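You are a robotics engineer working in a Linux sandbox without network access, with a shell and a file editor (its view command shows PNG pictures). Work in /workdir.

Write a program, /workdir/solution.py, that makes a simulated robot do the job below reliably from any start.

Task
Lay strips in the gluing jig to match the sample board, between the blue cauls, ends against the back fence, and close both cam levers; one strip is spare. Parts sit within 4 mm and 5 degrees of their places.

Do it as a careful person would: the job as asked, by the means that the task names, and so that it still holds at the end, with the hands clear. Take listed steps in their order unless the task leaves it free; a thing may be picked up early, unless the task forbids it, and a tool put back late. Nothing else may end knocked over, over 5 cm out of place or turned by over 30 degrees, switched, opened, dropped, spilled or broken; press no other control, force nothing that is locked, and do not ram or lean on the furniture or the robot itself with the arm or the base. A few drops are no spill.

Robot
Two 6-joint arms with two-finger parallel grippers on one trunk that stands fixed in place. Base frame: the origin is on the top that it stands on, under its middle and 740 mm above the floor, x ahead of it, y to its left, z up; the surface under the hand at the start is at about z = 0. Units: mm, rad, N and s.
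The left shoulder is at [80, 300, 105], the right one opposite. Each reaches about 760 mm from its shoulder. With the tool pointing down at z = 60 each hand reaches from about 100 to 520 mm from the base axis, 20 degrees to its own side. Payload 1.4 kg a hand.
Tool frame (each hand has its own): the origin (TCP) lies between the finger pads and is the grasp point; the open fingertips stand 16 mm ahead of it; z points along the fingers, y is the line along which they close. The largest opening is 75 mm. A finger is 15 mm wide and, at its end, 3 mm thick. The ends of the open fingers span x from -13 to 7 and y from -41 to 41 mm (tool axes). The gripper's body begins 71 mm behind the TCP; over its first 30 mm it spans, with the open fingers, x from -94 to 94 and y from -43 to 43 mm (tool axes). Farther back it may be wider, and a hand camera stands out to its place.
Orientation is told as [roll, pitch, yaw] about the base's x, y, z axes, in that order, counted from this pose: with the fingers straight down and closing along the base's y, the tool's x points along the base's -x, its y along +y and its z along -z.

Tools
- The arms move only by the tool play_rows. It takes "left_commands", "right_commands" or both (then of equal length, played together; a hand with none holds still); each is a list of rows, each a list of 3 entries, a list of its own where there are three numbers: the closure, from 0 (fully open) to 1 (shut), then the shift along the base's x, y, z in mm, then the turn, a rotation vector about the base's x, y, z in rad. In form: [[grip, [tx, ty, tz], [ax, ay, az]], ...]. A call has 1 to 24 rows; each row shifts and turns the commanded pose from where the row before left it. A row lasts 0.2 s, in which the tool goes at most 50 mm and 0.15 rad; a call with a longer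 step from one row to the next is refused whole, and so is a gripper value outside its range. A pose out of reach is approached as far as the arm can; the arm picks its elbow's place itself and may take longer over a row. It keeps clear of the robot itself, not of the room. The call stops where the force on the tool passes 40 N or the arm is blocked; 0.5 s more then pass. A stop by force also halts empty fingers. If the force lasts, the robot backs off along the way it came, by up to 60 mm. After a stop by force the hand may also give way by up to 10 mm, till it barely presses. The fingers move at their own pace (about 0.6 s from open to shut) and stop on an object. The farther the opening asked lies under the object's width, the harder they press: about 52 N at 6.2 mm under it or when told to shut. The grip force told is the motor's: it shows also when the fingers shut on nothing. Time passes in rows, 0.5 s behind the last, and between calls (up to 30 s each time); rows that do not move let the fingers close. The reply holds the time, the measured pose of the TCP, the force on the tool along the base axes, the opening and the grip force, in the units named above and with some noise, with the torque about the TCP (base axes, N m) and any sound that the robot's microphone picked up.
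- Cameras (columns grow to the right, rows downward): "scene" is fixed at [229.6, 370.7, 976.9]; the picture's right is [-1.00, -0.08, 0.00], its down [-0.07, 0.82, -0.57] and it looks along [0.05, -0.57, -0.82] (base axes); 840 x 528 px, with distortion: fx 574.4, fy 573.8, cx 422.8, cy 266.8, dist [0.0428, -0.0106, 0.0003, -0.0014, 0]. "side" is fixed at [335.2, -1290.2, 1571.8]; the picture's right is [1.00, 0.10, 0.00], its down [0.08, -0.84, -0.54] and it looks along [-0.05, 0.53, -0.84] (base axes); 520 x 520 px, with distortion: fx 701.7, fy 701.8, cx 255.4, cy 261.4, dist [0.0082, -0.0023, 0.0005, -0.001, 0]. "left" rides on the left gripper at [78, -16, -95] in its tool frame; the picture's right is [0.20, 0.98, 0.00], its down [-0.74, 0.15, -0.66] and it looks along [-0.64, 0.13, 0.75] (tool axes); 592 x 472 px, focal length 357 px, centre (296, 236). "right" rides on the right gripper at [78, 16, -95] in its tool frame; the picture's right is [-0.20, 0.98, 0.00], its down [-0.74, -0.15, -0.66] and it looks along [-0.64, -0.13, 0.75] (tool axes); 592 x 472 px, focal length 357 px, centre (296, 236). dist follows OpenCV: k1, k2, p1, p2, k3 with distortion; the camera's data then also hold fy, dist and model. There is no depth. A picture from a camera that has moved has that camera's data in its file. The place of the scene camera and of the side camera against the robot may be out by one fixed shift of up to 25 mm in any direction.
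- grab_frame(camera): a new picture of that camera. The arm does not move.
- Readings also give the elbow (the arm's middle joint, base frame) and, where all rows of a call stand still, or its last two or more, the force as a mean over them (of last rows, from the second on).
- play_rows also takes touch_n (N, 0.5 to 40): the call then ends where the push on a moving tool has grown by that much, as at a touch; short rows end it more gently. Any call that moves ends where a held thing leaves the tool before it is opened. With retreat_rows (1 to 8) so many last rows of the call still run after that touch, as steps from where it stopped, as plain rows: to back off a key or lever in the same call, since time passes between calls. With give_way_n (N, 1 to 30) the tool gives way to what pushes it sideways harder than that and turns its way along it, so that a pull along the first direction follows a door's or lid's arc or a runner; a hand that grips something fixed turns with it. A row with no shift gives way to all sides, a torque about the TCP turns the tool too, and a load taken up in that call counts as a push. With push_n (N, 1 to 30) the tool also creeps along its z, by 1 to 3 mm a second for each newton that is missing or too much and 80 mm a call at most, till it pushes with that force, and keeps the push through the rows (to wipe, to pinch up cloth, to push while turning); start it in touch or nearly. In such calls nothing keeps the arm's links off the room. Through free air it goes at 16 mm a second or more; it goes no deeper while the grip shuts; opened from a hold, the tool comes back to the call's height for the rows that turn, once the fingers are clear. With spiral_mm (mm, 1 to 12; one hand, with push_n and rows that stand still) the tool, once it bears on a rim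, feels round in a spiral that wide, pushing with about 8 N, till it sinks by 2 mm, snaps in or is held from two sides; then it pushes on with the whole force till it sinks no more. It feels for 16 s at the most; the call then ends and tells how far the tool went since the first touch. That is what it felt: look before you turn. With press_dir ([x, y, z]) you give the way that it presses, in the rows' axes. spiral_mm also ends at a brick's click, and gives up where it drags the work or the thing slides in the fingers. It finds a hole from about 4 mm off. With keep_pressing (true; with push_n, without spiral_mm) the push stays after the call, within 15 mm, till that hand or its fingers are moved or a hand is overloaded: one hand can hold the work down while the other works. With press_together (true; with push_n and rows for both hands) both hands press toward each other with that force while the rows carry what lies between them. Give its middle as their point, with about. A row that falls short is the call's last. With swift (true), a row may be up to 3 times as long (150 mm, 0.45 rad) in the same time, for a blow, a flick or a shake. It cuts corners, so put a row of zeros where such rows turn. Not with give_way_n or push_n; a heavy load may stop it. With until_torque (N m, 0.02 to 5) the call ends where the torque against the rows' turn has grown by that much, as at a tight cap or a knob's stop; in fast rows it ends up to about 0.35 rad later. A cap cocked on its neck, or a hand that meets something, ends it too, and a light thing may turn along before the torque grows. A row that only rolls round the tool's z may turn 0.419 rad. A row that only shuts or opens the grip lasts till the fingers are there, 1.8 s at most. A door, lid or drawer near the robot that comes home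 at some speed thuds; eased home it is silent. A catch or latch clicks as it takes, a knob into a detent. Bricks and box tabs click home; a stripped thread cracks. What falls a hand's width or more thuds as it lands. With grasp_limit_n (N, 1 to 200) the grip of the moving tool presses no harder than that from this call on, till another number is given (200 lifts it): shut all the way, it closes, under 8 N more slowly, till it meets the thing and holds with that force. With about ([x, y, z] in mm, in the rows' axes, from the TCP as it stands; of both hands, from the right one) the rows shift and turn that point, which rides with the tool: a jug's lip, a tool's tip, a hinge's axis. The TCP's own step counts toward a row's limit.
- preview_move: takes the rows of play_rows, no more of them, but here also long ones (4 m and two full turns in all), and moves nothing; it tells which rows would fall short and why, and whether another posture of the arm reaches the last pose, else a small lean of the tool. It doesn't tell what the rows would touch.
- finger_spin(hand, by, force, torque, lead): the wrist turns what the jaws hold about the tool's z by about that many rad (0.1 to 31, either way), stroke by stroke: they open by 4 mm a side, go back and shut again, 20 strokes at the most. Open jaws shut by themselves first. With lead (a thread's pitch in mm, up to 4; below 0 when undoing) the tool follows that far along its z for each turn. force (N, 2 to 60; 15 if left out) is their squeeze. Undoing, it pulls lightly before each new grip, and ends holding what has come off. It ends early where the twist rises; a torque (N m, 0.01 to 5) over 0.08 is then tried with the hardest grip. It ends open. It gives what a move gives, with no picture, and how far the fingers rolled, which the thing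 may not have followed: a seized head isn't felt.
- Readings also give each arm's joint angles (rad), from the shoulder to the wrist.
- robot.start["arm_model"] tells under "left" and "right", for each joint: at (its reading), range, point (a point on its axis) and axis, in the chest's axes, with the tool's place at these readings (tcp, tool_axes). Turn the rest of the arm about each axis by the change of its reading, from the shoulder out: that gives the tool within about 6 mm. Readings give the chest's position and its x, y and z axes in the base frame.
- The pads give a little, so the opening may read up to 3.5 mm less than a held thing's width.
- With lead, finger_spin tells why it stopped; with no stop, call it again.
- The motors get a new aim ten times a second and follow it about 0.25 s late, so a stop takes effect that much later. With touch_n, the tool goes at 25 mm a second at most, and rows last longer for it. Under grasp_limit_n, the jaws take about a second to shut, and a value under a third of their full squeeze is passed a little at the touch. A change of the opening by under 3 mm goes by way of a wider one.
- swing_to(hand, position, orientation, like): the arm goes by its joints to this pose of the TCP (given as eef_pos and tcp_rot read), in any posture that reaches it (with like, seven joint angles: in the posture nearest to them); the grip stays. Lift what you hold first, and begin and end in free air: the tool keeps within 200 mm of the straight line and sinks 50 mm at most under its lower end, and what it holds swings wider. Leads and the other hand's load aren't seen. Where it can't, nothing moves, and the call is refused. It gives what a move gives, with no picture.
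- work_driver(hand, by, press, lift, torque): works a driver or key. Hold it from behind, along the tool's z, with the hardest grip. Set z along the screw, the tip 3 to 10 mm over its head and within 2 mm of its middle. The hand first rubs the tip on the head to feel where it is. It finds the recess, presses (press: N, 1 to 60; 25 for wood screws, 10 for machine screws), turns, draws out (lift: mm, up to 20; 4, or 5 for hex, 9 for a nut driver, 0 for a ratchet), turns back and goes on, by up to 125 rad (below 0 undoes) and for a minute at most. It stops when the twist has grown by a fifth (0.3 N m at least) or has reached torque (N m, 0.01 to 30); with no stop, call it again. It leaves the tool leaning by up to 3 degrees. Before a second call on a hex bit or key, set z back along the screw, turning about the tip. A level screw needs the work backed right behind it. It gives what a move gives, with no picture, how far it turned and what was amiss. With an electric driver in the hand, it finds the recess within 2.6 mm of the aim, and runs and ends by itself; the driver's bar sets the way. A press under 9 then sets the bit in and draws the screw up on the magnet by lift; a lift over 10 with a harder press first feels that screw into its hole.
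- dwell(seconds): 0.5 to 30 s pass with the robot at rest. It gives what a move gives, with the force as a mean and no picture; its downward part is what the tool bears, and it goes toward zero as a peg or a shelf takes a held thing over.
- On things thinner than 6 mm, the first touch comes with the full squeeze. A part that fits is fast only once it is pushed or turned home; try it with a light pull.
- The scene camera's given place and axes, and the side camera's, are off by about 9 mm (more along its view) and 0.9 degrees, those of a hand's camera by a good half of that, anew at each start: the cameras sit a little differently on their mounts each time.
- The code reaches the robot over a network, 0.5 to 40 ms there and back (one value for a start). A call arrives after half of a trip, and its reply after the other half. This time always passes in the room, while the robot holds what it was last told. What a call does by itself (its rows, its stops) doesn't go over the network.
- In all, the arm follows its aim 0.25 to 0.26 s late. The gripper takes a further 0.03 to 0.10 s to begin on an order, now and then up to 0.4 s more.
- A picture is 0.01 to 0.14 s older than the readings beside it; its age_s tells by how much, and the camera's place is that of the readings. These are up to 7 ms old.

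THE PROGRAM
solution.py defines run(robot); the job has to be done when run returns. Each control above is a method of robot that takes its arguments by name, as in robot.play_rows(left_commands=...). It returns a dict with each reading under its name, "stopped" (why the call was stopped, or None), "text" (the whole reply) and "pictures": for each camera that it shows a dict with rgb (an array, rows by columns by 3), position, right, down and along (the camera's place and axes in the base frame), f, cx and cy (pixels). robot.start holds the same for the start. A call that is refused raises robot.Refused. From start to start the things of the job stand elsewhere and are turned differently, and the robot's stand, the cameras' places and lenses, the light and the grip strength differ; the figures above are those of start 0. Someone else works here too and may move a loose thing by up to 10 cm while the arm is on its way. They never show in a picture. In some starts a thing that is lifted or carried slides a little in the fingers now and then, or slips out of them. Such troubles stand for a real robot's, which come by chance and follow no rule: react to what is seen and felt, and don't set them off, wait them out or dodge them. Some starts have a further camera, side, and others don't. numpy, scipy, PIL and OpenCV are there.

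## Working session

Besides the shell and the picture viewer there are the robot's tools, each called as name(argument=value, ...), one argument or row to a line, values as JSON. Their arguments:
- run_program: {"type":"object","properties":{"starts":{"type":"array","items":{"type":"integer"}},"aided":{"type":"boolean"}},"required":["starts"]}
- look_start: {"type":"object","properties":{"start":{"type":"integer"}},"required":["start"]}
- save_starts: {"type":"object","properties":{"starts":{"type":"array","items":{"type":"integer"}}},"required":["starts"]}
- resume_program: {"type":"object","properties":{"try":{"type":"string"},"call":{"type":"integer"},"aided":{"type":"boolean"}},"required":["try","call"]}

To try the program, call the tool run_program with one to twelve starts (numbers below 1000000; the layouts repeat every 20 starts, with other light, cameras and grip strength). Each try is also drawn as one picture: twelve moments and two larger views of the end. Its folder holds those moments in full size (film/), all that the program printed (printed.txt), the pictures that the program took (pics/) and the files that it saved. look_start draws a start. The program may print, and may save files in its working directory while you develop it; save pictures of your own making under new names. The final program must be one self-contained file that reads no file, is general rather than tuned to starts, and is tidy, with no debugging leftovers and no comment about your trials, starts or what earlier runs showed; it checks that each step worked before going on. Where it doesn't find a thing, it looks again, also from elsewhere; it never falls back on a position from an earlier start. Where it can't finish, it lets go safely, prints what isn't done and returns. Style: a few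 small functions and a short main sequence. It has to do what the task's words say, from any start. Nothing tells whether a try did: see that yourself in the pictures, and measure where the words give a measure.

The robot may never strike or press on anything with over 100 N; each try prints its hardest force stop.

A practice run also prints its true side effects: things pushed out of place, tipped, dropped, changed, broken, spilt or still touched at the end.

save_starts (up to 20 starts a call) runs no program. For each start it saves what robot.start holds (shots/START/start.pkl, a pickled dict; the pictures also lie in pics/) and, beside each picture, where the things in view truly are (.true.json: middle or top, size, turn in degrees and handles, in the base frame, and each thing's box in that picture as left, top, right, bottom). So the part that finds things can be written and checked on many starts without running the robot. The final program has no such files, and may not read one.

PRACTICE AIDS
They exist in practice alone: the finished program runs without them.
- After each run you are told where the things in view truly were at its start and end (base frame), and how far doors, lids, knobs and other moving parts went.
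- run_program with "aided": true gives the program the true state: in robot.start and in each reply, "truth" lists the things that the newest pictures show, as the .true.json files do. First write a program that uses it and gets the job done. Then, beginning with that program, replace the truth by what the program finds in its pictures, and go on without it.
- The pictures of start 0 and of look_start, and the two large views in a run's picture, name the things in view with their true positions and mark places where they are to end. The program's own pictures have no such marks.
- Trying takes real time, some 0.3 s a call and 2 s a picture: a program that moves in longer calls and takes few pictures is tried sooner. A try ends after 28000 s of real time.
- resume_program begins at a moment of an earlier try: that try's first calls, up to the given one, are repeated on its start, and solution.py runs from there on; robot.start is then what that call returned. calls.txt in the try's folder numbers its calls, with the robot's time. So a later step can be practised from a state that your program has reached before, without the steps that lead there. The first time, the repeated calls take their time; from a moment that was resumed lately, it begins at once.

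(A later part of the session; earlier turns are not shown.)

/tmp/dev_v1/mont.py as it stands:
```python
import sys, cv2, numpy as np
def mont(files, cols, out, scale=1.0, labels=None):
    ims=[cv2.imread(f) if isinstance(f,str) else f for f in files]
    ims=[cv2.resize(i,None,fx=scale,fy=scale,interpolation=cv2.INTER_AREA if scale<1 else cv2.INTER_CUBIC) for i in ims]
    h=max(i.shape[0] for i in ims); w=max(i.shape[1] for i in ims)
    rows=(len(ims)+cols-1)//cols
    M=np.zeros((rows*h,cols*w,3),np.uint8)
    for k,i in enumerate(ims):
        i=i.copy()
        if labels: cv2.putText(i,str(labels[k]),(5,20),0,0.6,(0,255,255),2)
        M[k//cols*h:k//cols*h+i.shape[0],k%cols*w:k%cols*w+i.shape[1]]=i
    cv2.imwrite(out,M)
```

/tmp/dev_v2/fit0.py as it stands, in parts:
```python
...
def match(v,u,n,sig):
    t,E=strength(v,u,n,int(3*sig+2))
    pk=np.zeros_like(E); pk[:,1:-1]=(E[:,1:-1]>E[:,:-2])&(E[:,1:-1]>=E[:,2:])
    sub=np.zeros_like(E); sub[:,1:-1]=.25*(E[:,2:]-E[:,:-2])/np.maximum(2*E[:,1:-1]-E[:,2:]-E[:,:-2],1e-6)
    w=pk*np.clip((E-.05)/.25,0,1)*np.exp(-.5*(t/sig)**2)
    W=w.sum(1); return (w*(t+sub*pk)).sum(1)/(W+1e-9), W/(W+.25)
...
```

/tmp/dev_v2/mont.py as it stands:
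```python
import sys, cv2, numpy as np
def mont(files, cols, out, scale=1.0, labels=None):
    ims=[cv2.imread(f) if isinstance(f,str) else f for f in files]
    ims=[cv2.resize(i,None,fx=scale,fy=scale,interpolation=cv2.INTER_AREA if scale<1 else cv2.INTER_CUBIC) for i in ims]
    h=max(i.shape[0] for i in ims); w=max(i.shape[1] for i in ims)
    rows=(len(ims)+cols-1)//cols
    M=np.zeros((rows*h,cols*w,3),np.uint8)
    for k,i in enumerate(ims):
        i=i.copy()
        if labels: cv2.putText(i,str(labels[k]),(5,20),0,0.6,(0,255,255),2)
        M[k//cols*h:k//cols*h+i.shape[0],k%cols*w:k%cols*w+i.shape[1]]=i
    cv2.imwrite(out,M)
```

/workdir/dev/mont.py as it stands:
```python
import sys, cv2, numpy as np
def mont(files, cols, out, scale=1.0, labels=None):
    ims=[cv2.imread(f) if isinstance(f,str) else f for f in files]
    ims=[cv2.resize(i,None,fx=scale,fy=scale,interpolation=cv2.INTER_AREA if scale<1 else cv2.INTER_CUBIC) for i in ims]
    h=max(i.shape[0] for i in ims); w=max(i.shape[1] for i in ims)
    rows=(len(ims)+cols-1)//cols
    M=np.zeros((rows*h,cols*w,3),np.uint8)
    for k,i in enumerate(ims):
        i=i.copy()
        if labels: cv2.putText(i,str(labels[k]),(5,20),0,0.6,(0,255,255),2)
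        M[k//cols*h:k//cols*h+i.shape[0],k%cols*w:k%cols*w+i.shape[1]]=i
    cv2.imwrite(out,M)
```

run_program(
  starts=[1,3,8,10,14,16],
  aided=true,
)

```text
start 1: the program ran to its end; ended at 1877 s after 777 calls; force stops 0; side effects: none; picture: runs/019_start1/film.png
truly, at the start (base frame, mm): blue caul middle [244.0, 59.0, 20.0], turned 21.0 degrees; wide walnut strip middle [286.0, -557.0, 11.0], turned -2.0 degrees; narrow maple strip middle [327.0, 78.0, 11.0], turned -6.0 degrees; narrow padauk strip middle [398.0, -590.0, 11.0], turned -3.0 degrees; narrow maple strip middle [512.0, 104.0, 11.0], turned -2.0 degrees; wide cherry strip middle [115.0, -56.0, 11.0], turned 2.0 degrees; narrow maple strip middle [144.0, -509.0, 11.0], turned -163.0 degrees; narrow padauk strip middle [452.0, 60.0, 11.0], turned 5.0 degrees; narrow maple strip middle [611.0, -457.0, 11.0], turned 3.0 degrees; wide walnut strip middle [383.0, 69.0, 11.0], turned 3.0 degrees; blue caul middle [457.0, -617.0, 20.0], turned -3.0 degrees; narrow walnut strip middle [335.0, -575.0, 11.0], turned 1.0 degrees; near cam lever middle [279.0, -380.0, 31.0], turned to 0.0 degrees (shut 0.0, open 100.0); far cam lever middle [389.0, -380.0, 31.0], turned to 0.0 degrees (shut 0.0, open 100.0)
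truly, at the end (base frame, mm): blue caul middle [340.0, -100.0, 32.0], turned -90.0 degrees; wide walnut strip middle [340.0, -125.0, 23.0], turned 90.0 degrees; narrow maple strip middle [340.0, -148.0, 23.0], turned -90.0 degrees; narrow padauk strip middle [340.0, -164.0, 23.0], turned 90.0 degrees; narrow maple strip middle [340.0, -230.0, 23.0], turned -90.0 degrees; wide cherry strip middle [334.0, -205.0, 23.0], turned -90.0 degrees; narrow maple strip middle [144.0, -509.0, 11.0], turned -163.0 degrees; narrow padauk strip middle [340.0, -246.0, 23.0], turned 90.0 degrees; narrow maple strip middle [339.0, -180.0, 23.0], turned -90.0 degrees; wide walnut strip middle [383.0, 69.0, 11.0], turned 3.0 degrees; blue caul middle [457.0, -617.0, 20.0], turned -3.0 degrees; near cam lever middle [279.0, -380.0, 31.0], turned to 0.0 degrees (shut 0.0, open 100.0); far cam lever middle [389.0, -380.0, 31.0], turned to 0.0 degrees (shut 0.0, open 100.0); narrow walnut strip middle [335.0, -575.0, 11.0], turned 1.0 degrees
truly, parts that move: near cam lever turns from 0 (shut) to 100 (open) degrees: 0 at the start, 0 to 0 on the way, 0 at the end; far cam lever turns from 0 (shut) to 100 (open) degrees: 0 at the start, 0 to 0 on the way, 0 at the end
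 it was / setback: the maple isn't where it was / setback: the maple isn't where it was / setback: the maple isn't where it was / setback: the maple isn't where it was / setback: the maple isn't where it was / setback: the maple isn't where it was / setback: the maple isn't where it was / setback: the maple isn't where it was / setback: the maple isn't where it was / not done: the jig isn't filled
775 calls 1877s real 3016s
VERDICT FAIL 0,0 0,0 0,0 0,0 -1,0 -6,0 0,0 0,0 0,32 0,160 0,210 [0, 0]

start 3: the program ran to its end; ended at 1251 s after 519 calls; force stops 0; side effects: none; picture: runs/019_start3/film.png
truly, at the start (base frame, mm): blue caul middle [288.0, 126.0, 20.0], turned -178.0 degrees; wide walnut strip middle [278.0, -514.0, 11.0], turned -5.0 degrees; narrow maple strip middle [342.0, 122.0, 11.0], turned 4.0 degrees; narrow padauk strip middle [375.0, -572.0, 11.0], turned 2.0 degrees; narrow maple strip middle [601.0, 123.0, 11.0], turned 7.0 degrees; wide cherry strip middle [215.0, 130.0, 11.0], turned -15.0 degrees; narrow maple strip middle [126.0, -461.0, 11.0], turned -8.0 degrees; narrow padauk strip middle [467.0, 107.0, 11.0], turned 8.0 degrees; narrow maple strip middle [634.0, -418.0, 11.0], turned 11.0 degrees; wide walnut strip middle [396.0, 170.0, 11.0], turned -3.0 degrees; blue caul middle [433.0, -503.0, 20.0], turned -1.0 degrees; narrow walnut strip middle [335.0, -525.0, 11.0], turned 1.0 degrees; near cam lever middle [279.0, -330.0, 31.0], turned to 0.0 degrees (shut 0.0, open 100.0); far cam lever middle [389.0, -330.0, 31.0], turned to 0.0 degrees (shut 0.0, open 100.0)
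truly, at the end (base frame, mm): blue caul middle [286.0, 126.0, 20.0], turned -179.0 degrees; wide walnut strip middle [340.0, -75.0, 23.0], turned 90.0 degrees; narrow maple strip middle [340.0, -130.0, 23.0], turned -90.0 degrees; narrow padauk strip middle [339.0, -196.0, 23.0], turned -90.0 degrees; narrow maple strip middle [340.0, -180.0, 23.0], turned 90.0 degrees; wide cherry strip middle [340.0, -155.0, 23.0], turned -90.0 degrees; narrow maple strip middle [126.0, -461.0, 11.0], turned -8.0 degrees; narrow padauk strip middle [340.0, -114.0, 23.0], turned -90.0 degrees; narrow maple strip middle [340.0, -98.0, 23.0], turned -90.0 degrees; wide walnut strip middle [396.0, 170.0, 11.0], turned -3.0 degrees; blue caul middle [340.0, -50.0, 32.0], turned 90.0 degrees; near cam lever middle [279.0, -330.0, 31.0], turned to 0.0 degrees (shut 0.0, open 100.0); narrow walnut strip middle [335.0, -525.0, 11.0], turned 1.0 degrees; far cam lever middle [389.0, -330.0, 31.0], turned to 0.0 degrees (shut 0.0, open 100.0)
truly, parts that move: near cam lever turns from 0 (shut) to 100 (open) degrees: 0 at the start, 0 to 0 on the way, 0 at the end; far cam lever turns from 0 (shut) to 100 (open) degrees: 0 at the start, 0 to 0 on the way, 0 at the end
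setback: staged drop / setback: staged drop / setback: staged drop / setback: staged drop / not done: no maple was found
517 calls 1251s real 2612s
VERDICT FAIL 0,0 0,0 0,0 0,0 0,0 0,0 0,0 -1,0 0,32 0,160 0,210 [0, 0]

start 8: the program ran to its end; ended at 1119 s after 538 calls; force stops 0; side effects: none; picture: runs/019_start8/film.png
truly, at the start (base frame, mm): blue caul middle [186.0, 75.0, 20.0], turned -7.0 degrees; wide walnut strip middle [175.0, -652.0, 11.0], turned -3.0 degrees; narrow maple strip middle [248.0, 19.0, 11.0], turned -1.0 degrees; narrow padauk strip middle [304.0, -586.0, 11.0], turned 2.0 degrees; narrow maple strip middle [467.0, 11.0, 11.0], turned -3.0 degrees; wide cherry strip middle [110.0, 43.0, 11.0], turned 5.0 degrees; narrow maple strip middle [40.0, -544.0, 11.0], turned -10.0 degrees; narrow padauk strip middle [348.0, 30.0, 11.0], turned 2.0 degrees; narrow maple strip middle [444.0, -592.0, 11.0], turned 12.0 degrees; wide walnut strip middle [295.0, 14.0, 11.0], turned -4.0 degrees; blue caul middle [350.0, -616.0, 20.0], turned 1.0 degrees; striped sample board middle [553.0, -255.0, 125.0], turned -90.0 degrees; far cam lever middle [289.0, -430.0, 31.0], turned to 0.0 degrees (shut 0.0, open 100.0); near cam lever middle [179.0, -430.0, 31.0], turned to 0.0 degrees (shut 0.0, open 100.0); narrow walnut strip middle [235.0, -625.0, 11.0], turned 1.0 degrees
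truly, at the end (base frame, mm): blue caul middle [240.0, -150.0, 32.0], turned -90.0 degrees; wide walnut strip middle [240.0, -335.0, 23.0], turned 90.0 degrees; narrow maple strip middle [240.0, -198.0, 23.0], turned -90.0 degrees; narrow padauk strip middle [240.0, -296.0, 23.0], turned 90.0 degrees; narrow maple strip middle [239.0, -312.0, 23.0], turned -90.0 degrees; wide cherry strip middle [239.0, -255.0, 23.0], turned 90.0 degrees; narrow maple strip middle [240.0, -230.0, 23.0], turned 90.0 degrees; narrow padauk strip middle [240.0, -214.0, 23.0], turned -90.0 degrees; narrow maple strip middle [240.0, -280.0, 23.0], turned 90.0 degrees; wide walnut strip middle [239.0, -175.0, 23.0], turned -90.0 degrees; blue caul middle [240.0, -360.0, 32.0], turned 90.0 degrees; near cam lever middle [175.0, -404.0, 31.0], turned to 100.0 degrees (shut 0.0, open 100.0); far cam lever middle [285.0, -404.0, 31.0], turned to 100.0 degrees (shut 0.0, open 100.0); narrow walnut strip middle [235.0, -625.0, 11.0], turned 1.0 degrees; striped sample board middle [553.0, -255.0, 125.0], turned -90.0 degrees
truly, parts that move: far cam lever turns from 0 (shut) to 100 (open) degrees: 0 at the start, 0 to 100 on the way, 100 at the end; near cam lever turns from 0 (shut) to 100 (open) degrees: 0 at the start, 0 to 100 on the way, 100 at the end
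setback: staged drop / setback: staged drop / setback: staged drop / setback: staged drop / done
536 calls 1118s real 2021s
VERDICT OK 0,0 -1,0 0,0 0,0 0,0 -1,0 0,0 0,0 -1,0 0,0 0,0 [100, 100]

start 10: the program ran to its end; ended at 1829 s after 782 calls; force stops 0; side effects: none; picture: runs/019_start10/film.png
truly, at the start (base frame, mm): blue caul middle [261.0, 91.0, 20.0], turned 21.0 degrees; wide walnut strip middle [279.0, -567.0, 11.0], turned -6.0 degrees; narrow maple strip middle [335.0, 75.0, 11.0], turned 1.0 degrees; narrow padauk strip middle [380.0, -702.0, 11.0], turned 6.0 degrees; narrow maple strip middle [604.0, 97.0, 11.0], turned 23.0 degrees; wide cherry strip middle [142.0, -23.0, 11.0], turned -21.0 degrees; narrow maple strip middle [132.0, -564.0, 11.0], turned -8.0 degrees; narrow padauk strip middle [443.0, 67.0, 11.0], turned 2.0 degrees; narrow maple strip middle [618.0, -522.0, 11.0], turned 28.0 degrees; wide walnut strip middle [387.0, 93.0, 11.0], turned -5.0 degrees; blue caul middle [447.0, -561.0, 20.0], turned -8.0 degrees; far cam lever middle [389.0, -380.0, 31.0], turned to 0.0 degrees (shut 0.0, open 100.0); near cam lever middle [279.0, -380.0, 31.0], turned to 0.0 degrees (shut 0.0, open 100.0); striped sample board middle [653.0, -205.0, 125.0], turned -90.0 degrees; narrow walnut strip middle [335.0, -575.0, 11.0], turned 1.0 degrees
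truly, at the end (base frame, mm): blue caul middle [340.0, -100.0, 32.0], turned -90.0 degrees; wide walnut strip middle [340.0, -125.0, 23.0], turned 90.0 degrees; narrow maple strip middle [340.0, -230.0, 23.0], turned -90.0 degrees; narrow padauk strip middle [335.0, -164.0, 23.0], turned 90.0 degrees; narrow maple strip middle [340.0, -262.0, 23.0], turned 90.0 degrees; wide cherry strip middle [339.0, -205.0, 23.0], turned -90.0 degrees; narrow maple strip middle [340.0, -180.0, 23.0], turned -90.0 degrees; narrow padauk strip middle [340.0, -246.0, 23.0], turned -90.0 degrees; narrow maple strip middle [340.0, -148.0, 23.0], turned 90.0 degrees; wide walnut strip middle [340.0, -285.0, 23.0], turned -90.0 degrees; blue caul middle [447.0, -561.0, 20.0], turned -8.0 degrees; near cam lever middle [279.0, -380.0, 31.0], turned to 0.0 degrees (shut 0.0, open 100.0); far cam lever middle [389.0, -380.0, 31.0], turned to 0.0 degrees (shut 0.0, open 100.0); narrow walnut strip middle [335.0, -575.0, 11.0], turned 1.0 degrees
truly, parts that move: far cam lever turns from 0 (shut) to 100 (open) degrees: 0 at the start, 0 to 0 on the way, 0 at the end; near cam lever turns from 0 (shut) to 100 (open) degrees: 0 at the start, 0 to 0 on the way, 0 at the end
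 has slipped out / setback: the left arm: stopped in row 2 (left hand): the held thing left the tool; the commanded pose is now the measured one / setback: staged drop / setback: staged drop / setback: staged drop / setback: the right arm: stopped in row 12 (right hand): the held thing left the tool; the commanded pose is now the measured one / setback: staged drop / not done: the jig isn't filled
780 calls 1829s real 3192s
VERDICT FAIL 0,0 0,0 0,0 -5,0 0,0 -1,0 0,0 0,0 0,0 0,0 0,210 [0, 0]

start 14: the program ran to its end; ended at 1617 s after 763 calls; force stops 1, the hardest at 40 N; side effects: none; picture: runs/019_start14/film.png
truly, at the start (base frame, mm): blue caul middle [239.0, 625.0, 20.0], turned 3.0 degrees; wide walnut strip middle [237.0, -50.0, 11.0], turned 2.0 degrees; narrow maple strip middle [285.0, 625.0, 11.0], turned 1.0 degrees; narrow padauk strip middle [361.0, -39.0, 11.0], turned -6.0 degrees; narrow maple strip middle [479.0, 573.0, 11.0], turned 179.0 degrees; wide cherry strip middle [65.0, 490.0, 11.0], turned -37.0 degrees; narrow maple strip middle [113.0, -24.0, 11.0], turned -3.0 degrees; narrow padauk strip middle [393.0, 603.0, 11.0], turned -1.0 degrees; narrow maple strip middle [407.0, -18.0, 11.0], turned -1.0 degrees; wide walnut strip middle [339.0, 615.0, 11.0], turned 4.0 degrees; blue caul middle [501.0, 38.0, 20.0], turned 4.0 degrees; far cam lever middle [339.0, 170.0, 31.0], turned to 0.0 degrees (shut 0.0, open 100.0); striped sample board middle [603.0, 345.0, 125.0], turned -90.0 degrees; near cam lever middle [229.0, 170.0, 31.0], turned to 0.0 degrees (shut 0.0, open 100.0); narrow walnut strip middle [285.0, -25.0, 11.0], turned 1.0 degrees
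truly, at the end (base frame, mm): blue caul middle [290.0, 450.0, 32.0], turned -90.0 degrees; wide walnut strip middle [289.0, 265.0, 23.0], turned 90.0 degrees; narrow maple strip middle [289.0, 370.0, 23.0], turned 90.0 degrees; narrow padauk strip middle [282.0, 304.0, 23.0], turned 90.0 degrees; narrow maple strip middle [290.0, 402.0, 23.0], turned 90.0 degrees; wide cherry strip middle [289.0, 345.0, 23.0], turned 90.0 degrees; narrow maple strip middle [290.0, 288.0, 23.0], turned 90.0 degrees; narrow padauk strip middle [290.0, 386.0, 23.0], turned -90.0 degrees; narrow maple strip middle [290.0, 320.0, 23.0], turned 90.0 degrees; wide walnut strip middle [289.0, 425.0, 23.0], turned -90.0 degrees; blue caul middle [290.0, 240.0, 32.0], turned -90.0 degrees; near cam lever middle [225.0, 196.0, 31.0], turned to 100.0 degrees (shut 0.0, open 100.0); far cam lever middle [335.0, 196.0, 31.0], turned to 100.0 degrees (shut 0.0, open 100.0); striped sample board middle [603.0, 345.0, 125.0], turned -90.0 degrees; narrow walnut strip middle [285.0, -25.0, 11.0], turned 1.0 degrees
truly, parts that move: far cam lever turns from 0 (shut) to 100 (open) degrees: 0 at the start, 0 to 100 on the way, 100 at the end; near cam lever turns from 0 (shut) to 100 (open) degrees: 0 at the start, 0 to 100 on the way, 100 at the end
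setback: staged drop / setback: the right arm: stopped in row 1 (right hand): the force on the tool passed its limit at 40 N (the readings are from after the stop); the commanded pose is now the measured one / setback: staged drop / setback: staged drop / setback: staged drop / setback: staged drop / setback: staged drop / done
761 calls 1616s real 3097s
VERDICT FAIL 0,0 -1,0 0,0 0,0 -1,0 -1,0 0,0 -8,0 0,0 -1,0 0,0 [100, 100]

start 16: the program ran to its end; ended at 1798 s after 757 calls; force stops 2, the hardest at 40 N; side effects: none; picture: runs/019_start16/film.png
truly, at the start (base frame, mm): blue caul middle [215.0, 602.0, 20.0], turned 2.0 degrees; wide walnut strip middle [272.0, -114.0, 11.0], turned -4.0 degrees; narrow maple strip middle [321.0, 585.0, 11.0], turned -9.0 degrees; narrow padauk strip middle [385.0, -81.0, 11.0], turned -1.0 degrees; narrow maple strip middle [625.0, 508.0, 11.0], turned 26.0 degrees; wide cherry strip middle [150.0, 528.0, 11.0], turned 6.0 degrees; narrow maple strip middle [186.0, -66.0, 11.0], turned -8.0 degrees; narrow padauk strip middle [435.0, 566.0, 11.0], turned 4.0 degrees; narrow maple strip middle [424.0, -111.0, 11.0], turned 3.0 degrees; wide walnut strip middle [381.0, 590.0, 11.0], turned 3.0 degrees; blue caul middle [554.0, -104.0, 20.0], turned 169.0 degrees; narrow walnut strip middle [335.0, -75.0, 11.0], turned 1.0 degrees; far cam lever middle [389.0, 120.0, 31.0], turned to 0.0 degrees (shut 0.0, open 100.0); near cam lever middle [279.0, 120.0, 31.0], turned to 0.0 degrees (shut 0.0, open 100.0)
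truly, at the end (base frame, mm): blue caul middle [340.0, 400.0, 32.0], turned -90.0 degrees; wide walnut strip middle [272.0, -114.0, 11.0], turned -4.0 degrees; narrow maple strip middle [340.0, 352.0, 23.0], turned -90.0 degrees; narrow padauk strip middle [340.0, 254.0, 23.0], turned -90.0 degrees; narrow maple strip middle [667.0, 525.0, 11.0], turned 22.0 degrees; wide cherry strip middle [340.0, 295.0, 23.0], turned 90.0 degrees; narrow maple strip middle [340.0, 320.0, 23.0], turned 90.0 degrees; narrow padauk strip middle [340.0, 336.0, 23.0], turned -90.0 degrees; narrow maple strip middle [340.0, 270.0, 23.0], turned 90.0 degrees; wide walnut strip middle [340.0, 375.0, 23.0], turned -90.0 degrees; blue caul middle [554.0, -104.0, 20.0], turned 169.0 degrees; near cam lever middle [278.0, 120.0, 31.0], turned to 1.8 degrees (shut 0.0, open 100.0); far cam lever middle [389.0, 120.0, 31.0], turned to 0.0 degrees (shut 0.0, open 100.0); narrow walnut strip middle [335.0, -75.0, 11.0], turned 1.0 degrees; striped sample board middle [653.0, 295.0, 125.0], turned -90.0 degrees
truly, parts that move: far cam lever turns from 0 (shut) to 100 (open) degrees: 0 at the start, 0 to 0 on the way, 0 at the end; near cam lever turns from 0 (shut) to 100 (open) degrees: 0 at the start, 0 to 1.8 on the way, 1.8 at the end
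setback: the left arm: stopped in row 8 (left hand): the force on the tool passed its limit at 40 N (the readings are from after the stop); the commanded pose is now the measured one / setback: the left arm: stopped in row 8 (left hand): the force on the tool passed its limit at 40 N (the readings are from after the stop); the commanded pose is now the measured one / not done: the jig isn't filled
755 calls 1798s real 3042s
VERDICT FAIL 0,0 0,0 0,0 0,0 0,0 0,0 0,0 0,0 0,32 0,160 0,210 [0, 2]
```

```bash
cd /workdir/dev; cat > steps.py <<'E'
import sys,re
a,b=(int(sys.argv[2]),int(sys.argv[3])) if len(sys.argv)>3 else (0,9999)
full=len(sys.argv)>4
for l in open(f'/workdir/runs/{sys.argv[1]}/log.txt'):
    m=re.match(r'\[(\d+) \d+s\] (.*)',l)
    if not m or not a<=int(m[1])<=b: continue
    t=m[2].replace('narrow walnut','nw').replace('wide walnut','ww').replace(', ',',').replace('the commanded pose is now the measured one','')
    if t.startswith(('look','survey')):
        if full: print(m[1],re.sub(r' \d+\.\ds \[.*?\]','',t,1)[:200])
        elif '+(' in t or '-(' in t: print(m[1],t[:9],*re.findall(r'[+-]\(.*?\)',t))
    elif full or not t.startswith(('GRASP','> lay','> recover','> push')): print(m[1],t[:230])
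E
python3 steps.py 019_start1 | head -90
```

```text
12 survey o0 +(padauk [452,61,11] 95) +(padauk [396,-595,11] 86) +(maple [514,106,11] 88) +(caul [243,61,20] 111) +(maple [611,-459,11] 94) +(nw [333,-576,11] 91) +(caul [456,-620,20] 87) +(ww [286,-559,11] 87) +(maple [142,-507,11] 107) +(cherry [114,-54,11] 92)
13 survey o0 +(ww [384,68,11] 94) +(maple [327,78,11] 85)
15 survey o0 +(nw [338,91,11] 85)
16 > pick right caul [243,61,20] 111
19 look o006 -(nw [332,94,11] 82)
42 > hunt 
48 STRAY 7.8s nw [381,57,30] 93 side [-0.0,-0.0,1.0] [[0,-25,-49,0],[90,-11,-21,1],[45,-25,-42,0],[-45,-17,8,1]] | 
50 STRAY 6.0s nw [381,56,30] 92 side [-0.0,0.0,1.0] [[0,-8,-55,0],[90,-8,-28,1],[45,-10,-54,0],[-45,-22,-34,0]] | 
52 STRAY 6.1s nw [382,56,30] 92 side [0.0,-0.0,1.0] [[0,-16,-61,0],[90,-14,-30,1],[45,-12,-104,0],[-45,-26,-10,1]] | maple[6.2,5.6,0.0,0.4]
54 STRAY 7.6s nw [372,64,32] 92  [-0.0,-0.66,0.75] [[0,-6,-101,0],[90,-6,-57,0],[45,-2,2,1],[-45,-2,66,2]] | maple[6.2,5.6,0.0,0.4]
63 > pick right ww [286,-559,11] 87
96 > pick right maple [135,-509,11] 107
99 PRINT setback: the maple isn't where it was
99 > hunt 
112 > pick right maple [327,78,11] 84
115 look o033 -(nw [375,65,35] 91)
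128 DROP maple [329.0,-144.0,101.0]
130 PRINT setback: staged drop
131 > hunt 
133 STRAY 4.3s maple [333,-174,23] 1  [0.0,0.0,1.0] [[0,41,60,1],[90,39,9,1],[45,40,55,1],[-45,43,15,1]] | *maple[-0.8,-0.2,0.0,-0.8]; maple[6.2,5.6,0.0,0.4]
135 STRAY 10.9s maple [334,-174,23] 1  [0.0,0.0,1.0] [[0,67,116,2],[90,56,-8,1],[45,67,114,2],[-45,69,117,2]] | *maple[-0.6,0.2,0.0,-0.3]; maple[6.2,5.6,0.0,0.4]
135 > hunt 
157 RELOC maple [-8.  0.  0.  0.  0. -0.]
157 > drag right maple [333,-148,23] -0[11. -0.  0.]
171 > drag right maple [336,-148,23] -0[ 8. -0.  0.]
187 > drag right maple [335,-148,23] -0[ 8. -0.  0.]
201 > pick right padauk [396,-591,11] 87
240 > pick right maple [608,-453,11] 94
283 > pick right cherry [113,-54,11] 92
287 RELOC cherry [-66. -24.   0.   0.   0.  -1.]
298 DROP cherry [329.0,-223.0,62.0]
300 PRINT setback: staged drop
302 > hunt 
304 STRAY 5.8s cherry [327,-224,23] -2  [0.0,0.0,1.0] [[0,83,69,1],[90,76,-37,0],[45,78,-27,0],[-45,87,-2,0]] | *cherry[-1.4,-0.1,0.0,-0.3]
306 STRAY 8.6s cherry [327,-224,23] -1  [0.0,0.0,1.0] [[0,155,140,2],[90,135,-61,0],[45,161,-27,1],[-45,163,60,1]] | *cherry[-0.9,0.2,0.0,-0.2]
316 RELOC cherry [-10.  -0.   0.   0.   0.   0.]
316 > drag right maple [338,-180,23] -0[ 6. -0.  0.]
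331 > drag right cherry [326,-205,23] -0[17. -0.  0.]
347 RELOC cherry [-9.  0.  0.  0.  0. -0.]
347 > drag right cherry [327,-205,23] -0[16. -0.  0.]
364 RELOC cherry [-7. -0.  0.  0.  0. -0.]
364 > drag right cherry [329,-205,23] -0[14. -0.  0.]
381 > drag right cherry [332,-205,23] -0[11. -0.  0.]
396 > pick right maple [511,102,11] 88
436 > pick right padauk [452,60,11] 95
474 > drag right maple [338,-148,23] -0[ 6. -0.  0.]
491 > drag right padauk [337,-246,23] -0[ 6. -0.  0.]
506 survey o1 +(maple [142,-508,11] 107)
506 > pick right maple [142,-508,11] 107
508 PRINT setback: the maple isn't where it was
508 > hunt 
524 survey o1 +(maple [142,-508,11] 107)
524 > pick right maple [142,-508,11] 107
526 PRINT setback: the maple isn't where it was
526 > hunt 
542 survey o1 +(maple [142,-508,11] 107)
542 > pick right maple [142,-508,11] 107
544 PRINT setback: the maple isn't where it was
544 > hunt 
560 survey o1 +(maple [142,-508,11] 108)
560 > pick right maple [142,-508,11] 108
562 PRINT setback: the maple isn't where it was
562 > hunt 
578 survey o1 +(maple [143,-508,11] 107)
578 > pick right maple [143,-508,11] 107
580 PRINT setback: the maple isn't where it was
580 > hunt 
596 survey o1 +(maple [143,-508,11] 108)
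596 > pick right maple [143,-508,11] 108
598 PRINT setback: the maple isn't where it was
598 > hunt 
614 survey o1 +(maple [143,-508,11] 108)
614 > pick right maple [143,-508,11] 108
616 PRINT setback: the maple isn't where it was
616 > hunt 
632 survey o1 +(maple [143,-508,11] 108)
632 > pick right maple [143,-508,11] 108
634 PRINT setback: the maple isn't where it was
634 > hunt 
650 survey o1 +(maple [143,-508,11] 108)
650 > pick right maple [143,-508,11] 108
652 PRINT setback: the maple isn't where it was
652 > hunt 
668 survey o1 +(maple [143,-508,11] 108)
668 > pick right maple [143,-508,11] 108
670 PRINT setback: the maple isn't where it was
670 > hunt 
686 survey o1 +(maple [143,-508,11] 108)
686 > pick right maple [143,-508,11] 108
688 PRINT setback: the maple isn't where it was
```

```bash
cd /workdir/dev; python3 steps.py 019_start1 96 112 f | cut -c1-150; python3 steps.py 019_start1 300 396 f| cut -c1-150;  python3 -c "
from mont import *
d='../runs/019_start1/'
f=['o025','o026','o027','o028','o029','o030']
mont([d+x+'.jpg' for x in f],3,'/workdir/view/a.png',.9,f)"
```

```text
96 look o025 [713.0,0.81] | *ww[1.4,-0.3,0.0,-0.4]; maple[6.2,5.6,0.0,0.4]
96 > pick right maple [135,-509,11] 107
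99 look o026 [215.0,0.75] | *maple[1.5,-1.3,0.0,-0.2]; maple[6.2,5.6,0.0,0.4]
99 PRINT setback: the maple isn't where it was
99 > recover 
99 > hunt 
101 look o027 [256.0,0.74] | maple[6.2,5.6,0.0,0.4] MISS maple[144,-509,11]
103 look o028 [141.0,0.8] | maple[6.2,5.6,0.0,0.4]
105 look o029 [418.0,0.79] | maple[6.2,5.6,0.0,0.4]
107 look o030 [292.0,0.84] | maple[6.2,5.6,0.0,0.4]
109 look o031 [261.0,0.75] | maple[6.2,5.6,0.0,0.4]
112 look o032 [11.0,0.9] | maple[6.2,5.6,0.0,0.4]
112 > pick right maple [327,78,11] 84
300 PRINT setback: staged drop
300 > recover 
302 > hunt 
304 look o070 [873.0,0.75] |  MISS cherry[328,-224,23]
304 STRAY 5.8s cherry [327,-224,23] -2  [0.0,0.0,1.0] [[0,83,69,1],[90,76,-37,0],[45,78,-27,0],[-45,87,-2,0]] | *cherry[-1.4,-0.1,0.0,-0.3]
306 look o071 [1359.0,0.71] | 
306 STRAY 8.6s cherry [327,-224,23] -1  [0.0,0.0,1.0] [[0,155,140,2],[90,135,-61,0],[45,161,-27,1],[-45,163,60,1]] | *cherry[-0.9,0.2,0.0,-0.2]
306 > push_sideways cherry [-12.9 -18.8  -1.2]
316 RELOC cherry [-10.  -0.   0.   0.   0.   0.]
316 look o072 [1068.0,0.79] | *cherry[-1.6,0.4,0.0,-0.1]
316 > drag right maple [338,-180,23] -0[ 6. -0.  0.]
318 look o073 [1007.0,0.78] | *maple[-1.7,0.1,0.0,0.0]
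331 look o074 [1207.0,0.81] | *maple[-1.1,0.4,0.0,-0.1]
331 > drag right cherry [326,-205,23] -0[17. -0.  0.]
333 look o075 [988.0,0.78] | *cherry[-1.9,0.0,0.0,0.3]
347 RELOC cherry [-9.  0.  0.  0.  0. -0.]
347 look o076 [1090.0,0.79] | *cherry[-0.9,0.2,0.0,-0.2]
347 > drag right cherry [327,-205,23] -0[16. -0.  0.]
349 look o077 [1002.0,0.79] | *cherry[-0.9,-0.2,0.0,0.2]
364 RELOC cherry [-7. -0.  0.  0.  0. -0.]
364 look o078 [1083.0,0.79] | *cherry[-1.2,0.2,0.0,-0.2]
364 > drag right cherry [329,-205,23] -0[14. -0.  0.]
366 look o079 [1032.0,0.77] | *cherry[-1.2,0.1,0.0,0.4]
381 look o080 [1087.0,0.78] | *cherry[-1.3,0.3,0.0,-0.2]
381 > drag right cherry [332,-205,23] -0[11. -0.  0.]
383 look o081 [1030.0,0.76] | *cherry[-1.3,-0.2,0.0,0.4]
396 look o082 [1081.0,0.78] | *cherry[-1.6,0.0,0.0,-0.2]
396 > pick right maple [511,102,11] 88/workdir/dev/steps.py:9: DeprecationWarning: 'count' is passed as positional argument
  if full: print(m[1],re.sub(r' \d+\.\ds \[.*?\]','',t,1)[:200])
/workdir/dev/steps.py:9: DeprecationWarning: 'count' is passed as positional argument
  if full: print(m[1],re.sub(r' \d+\.\ds \[.*?\]','',t,1)[:200])
```

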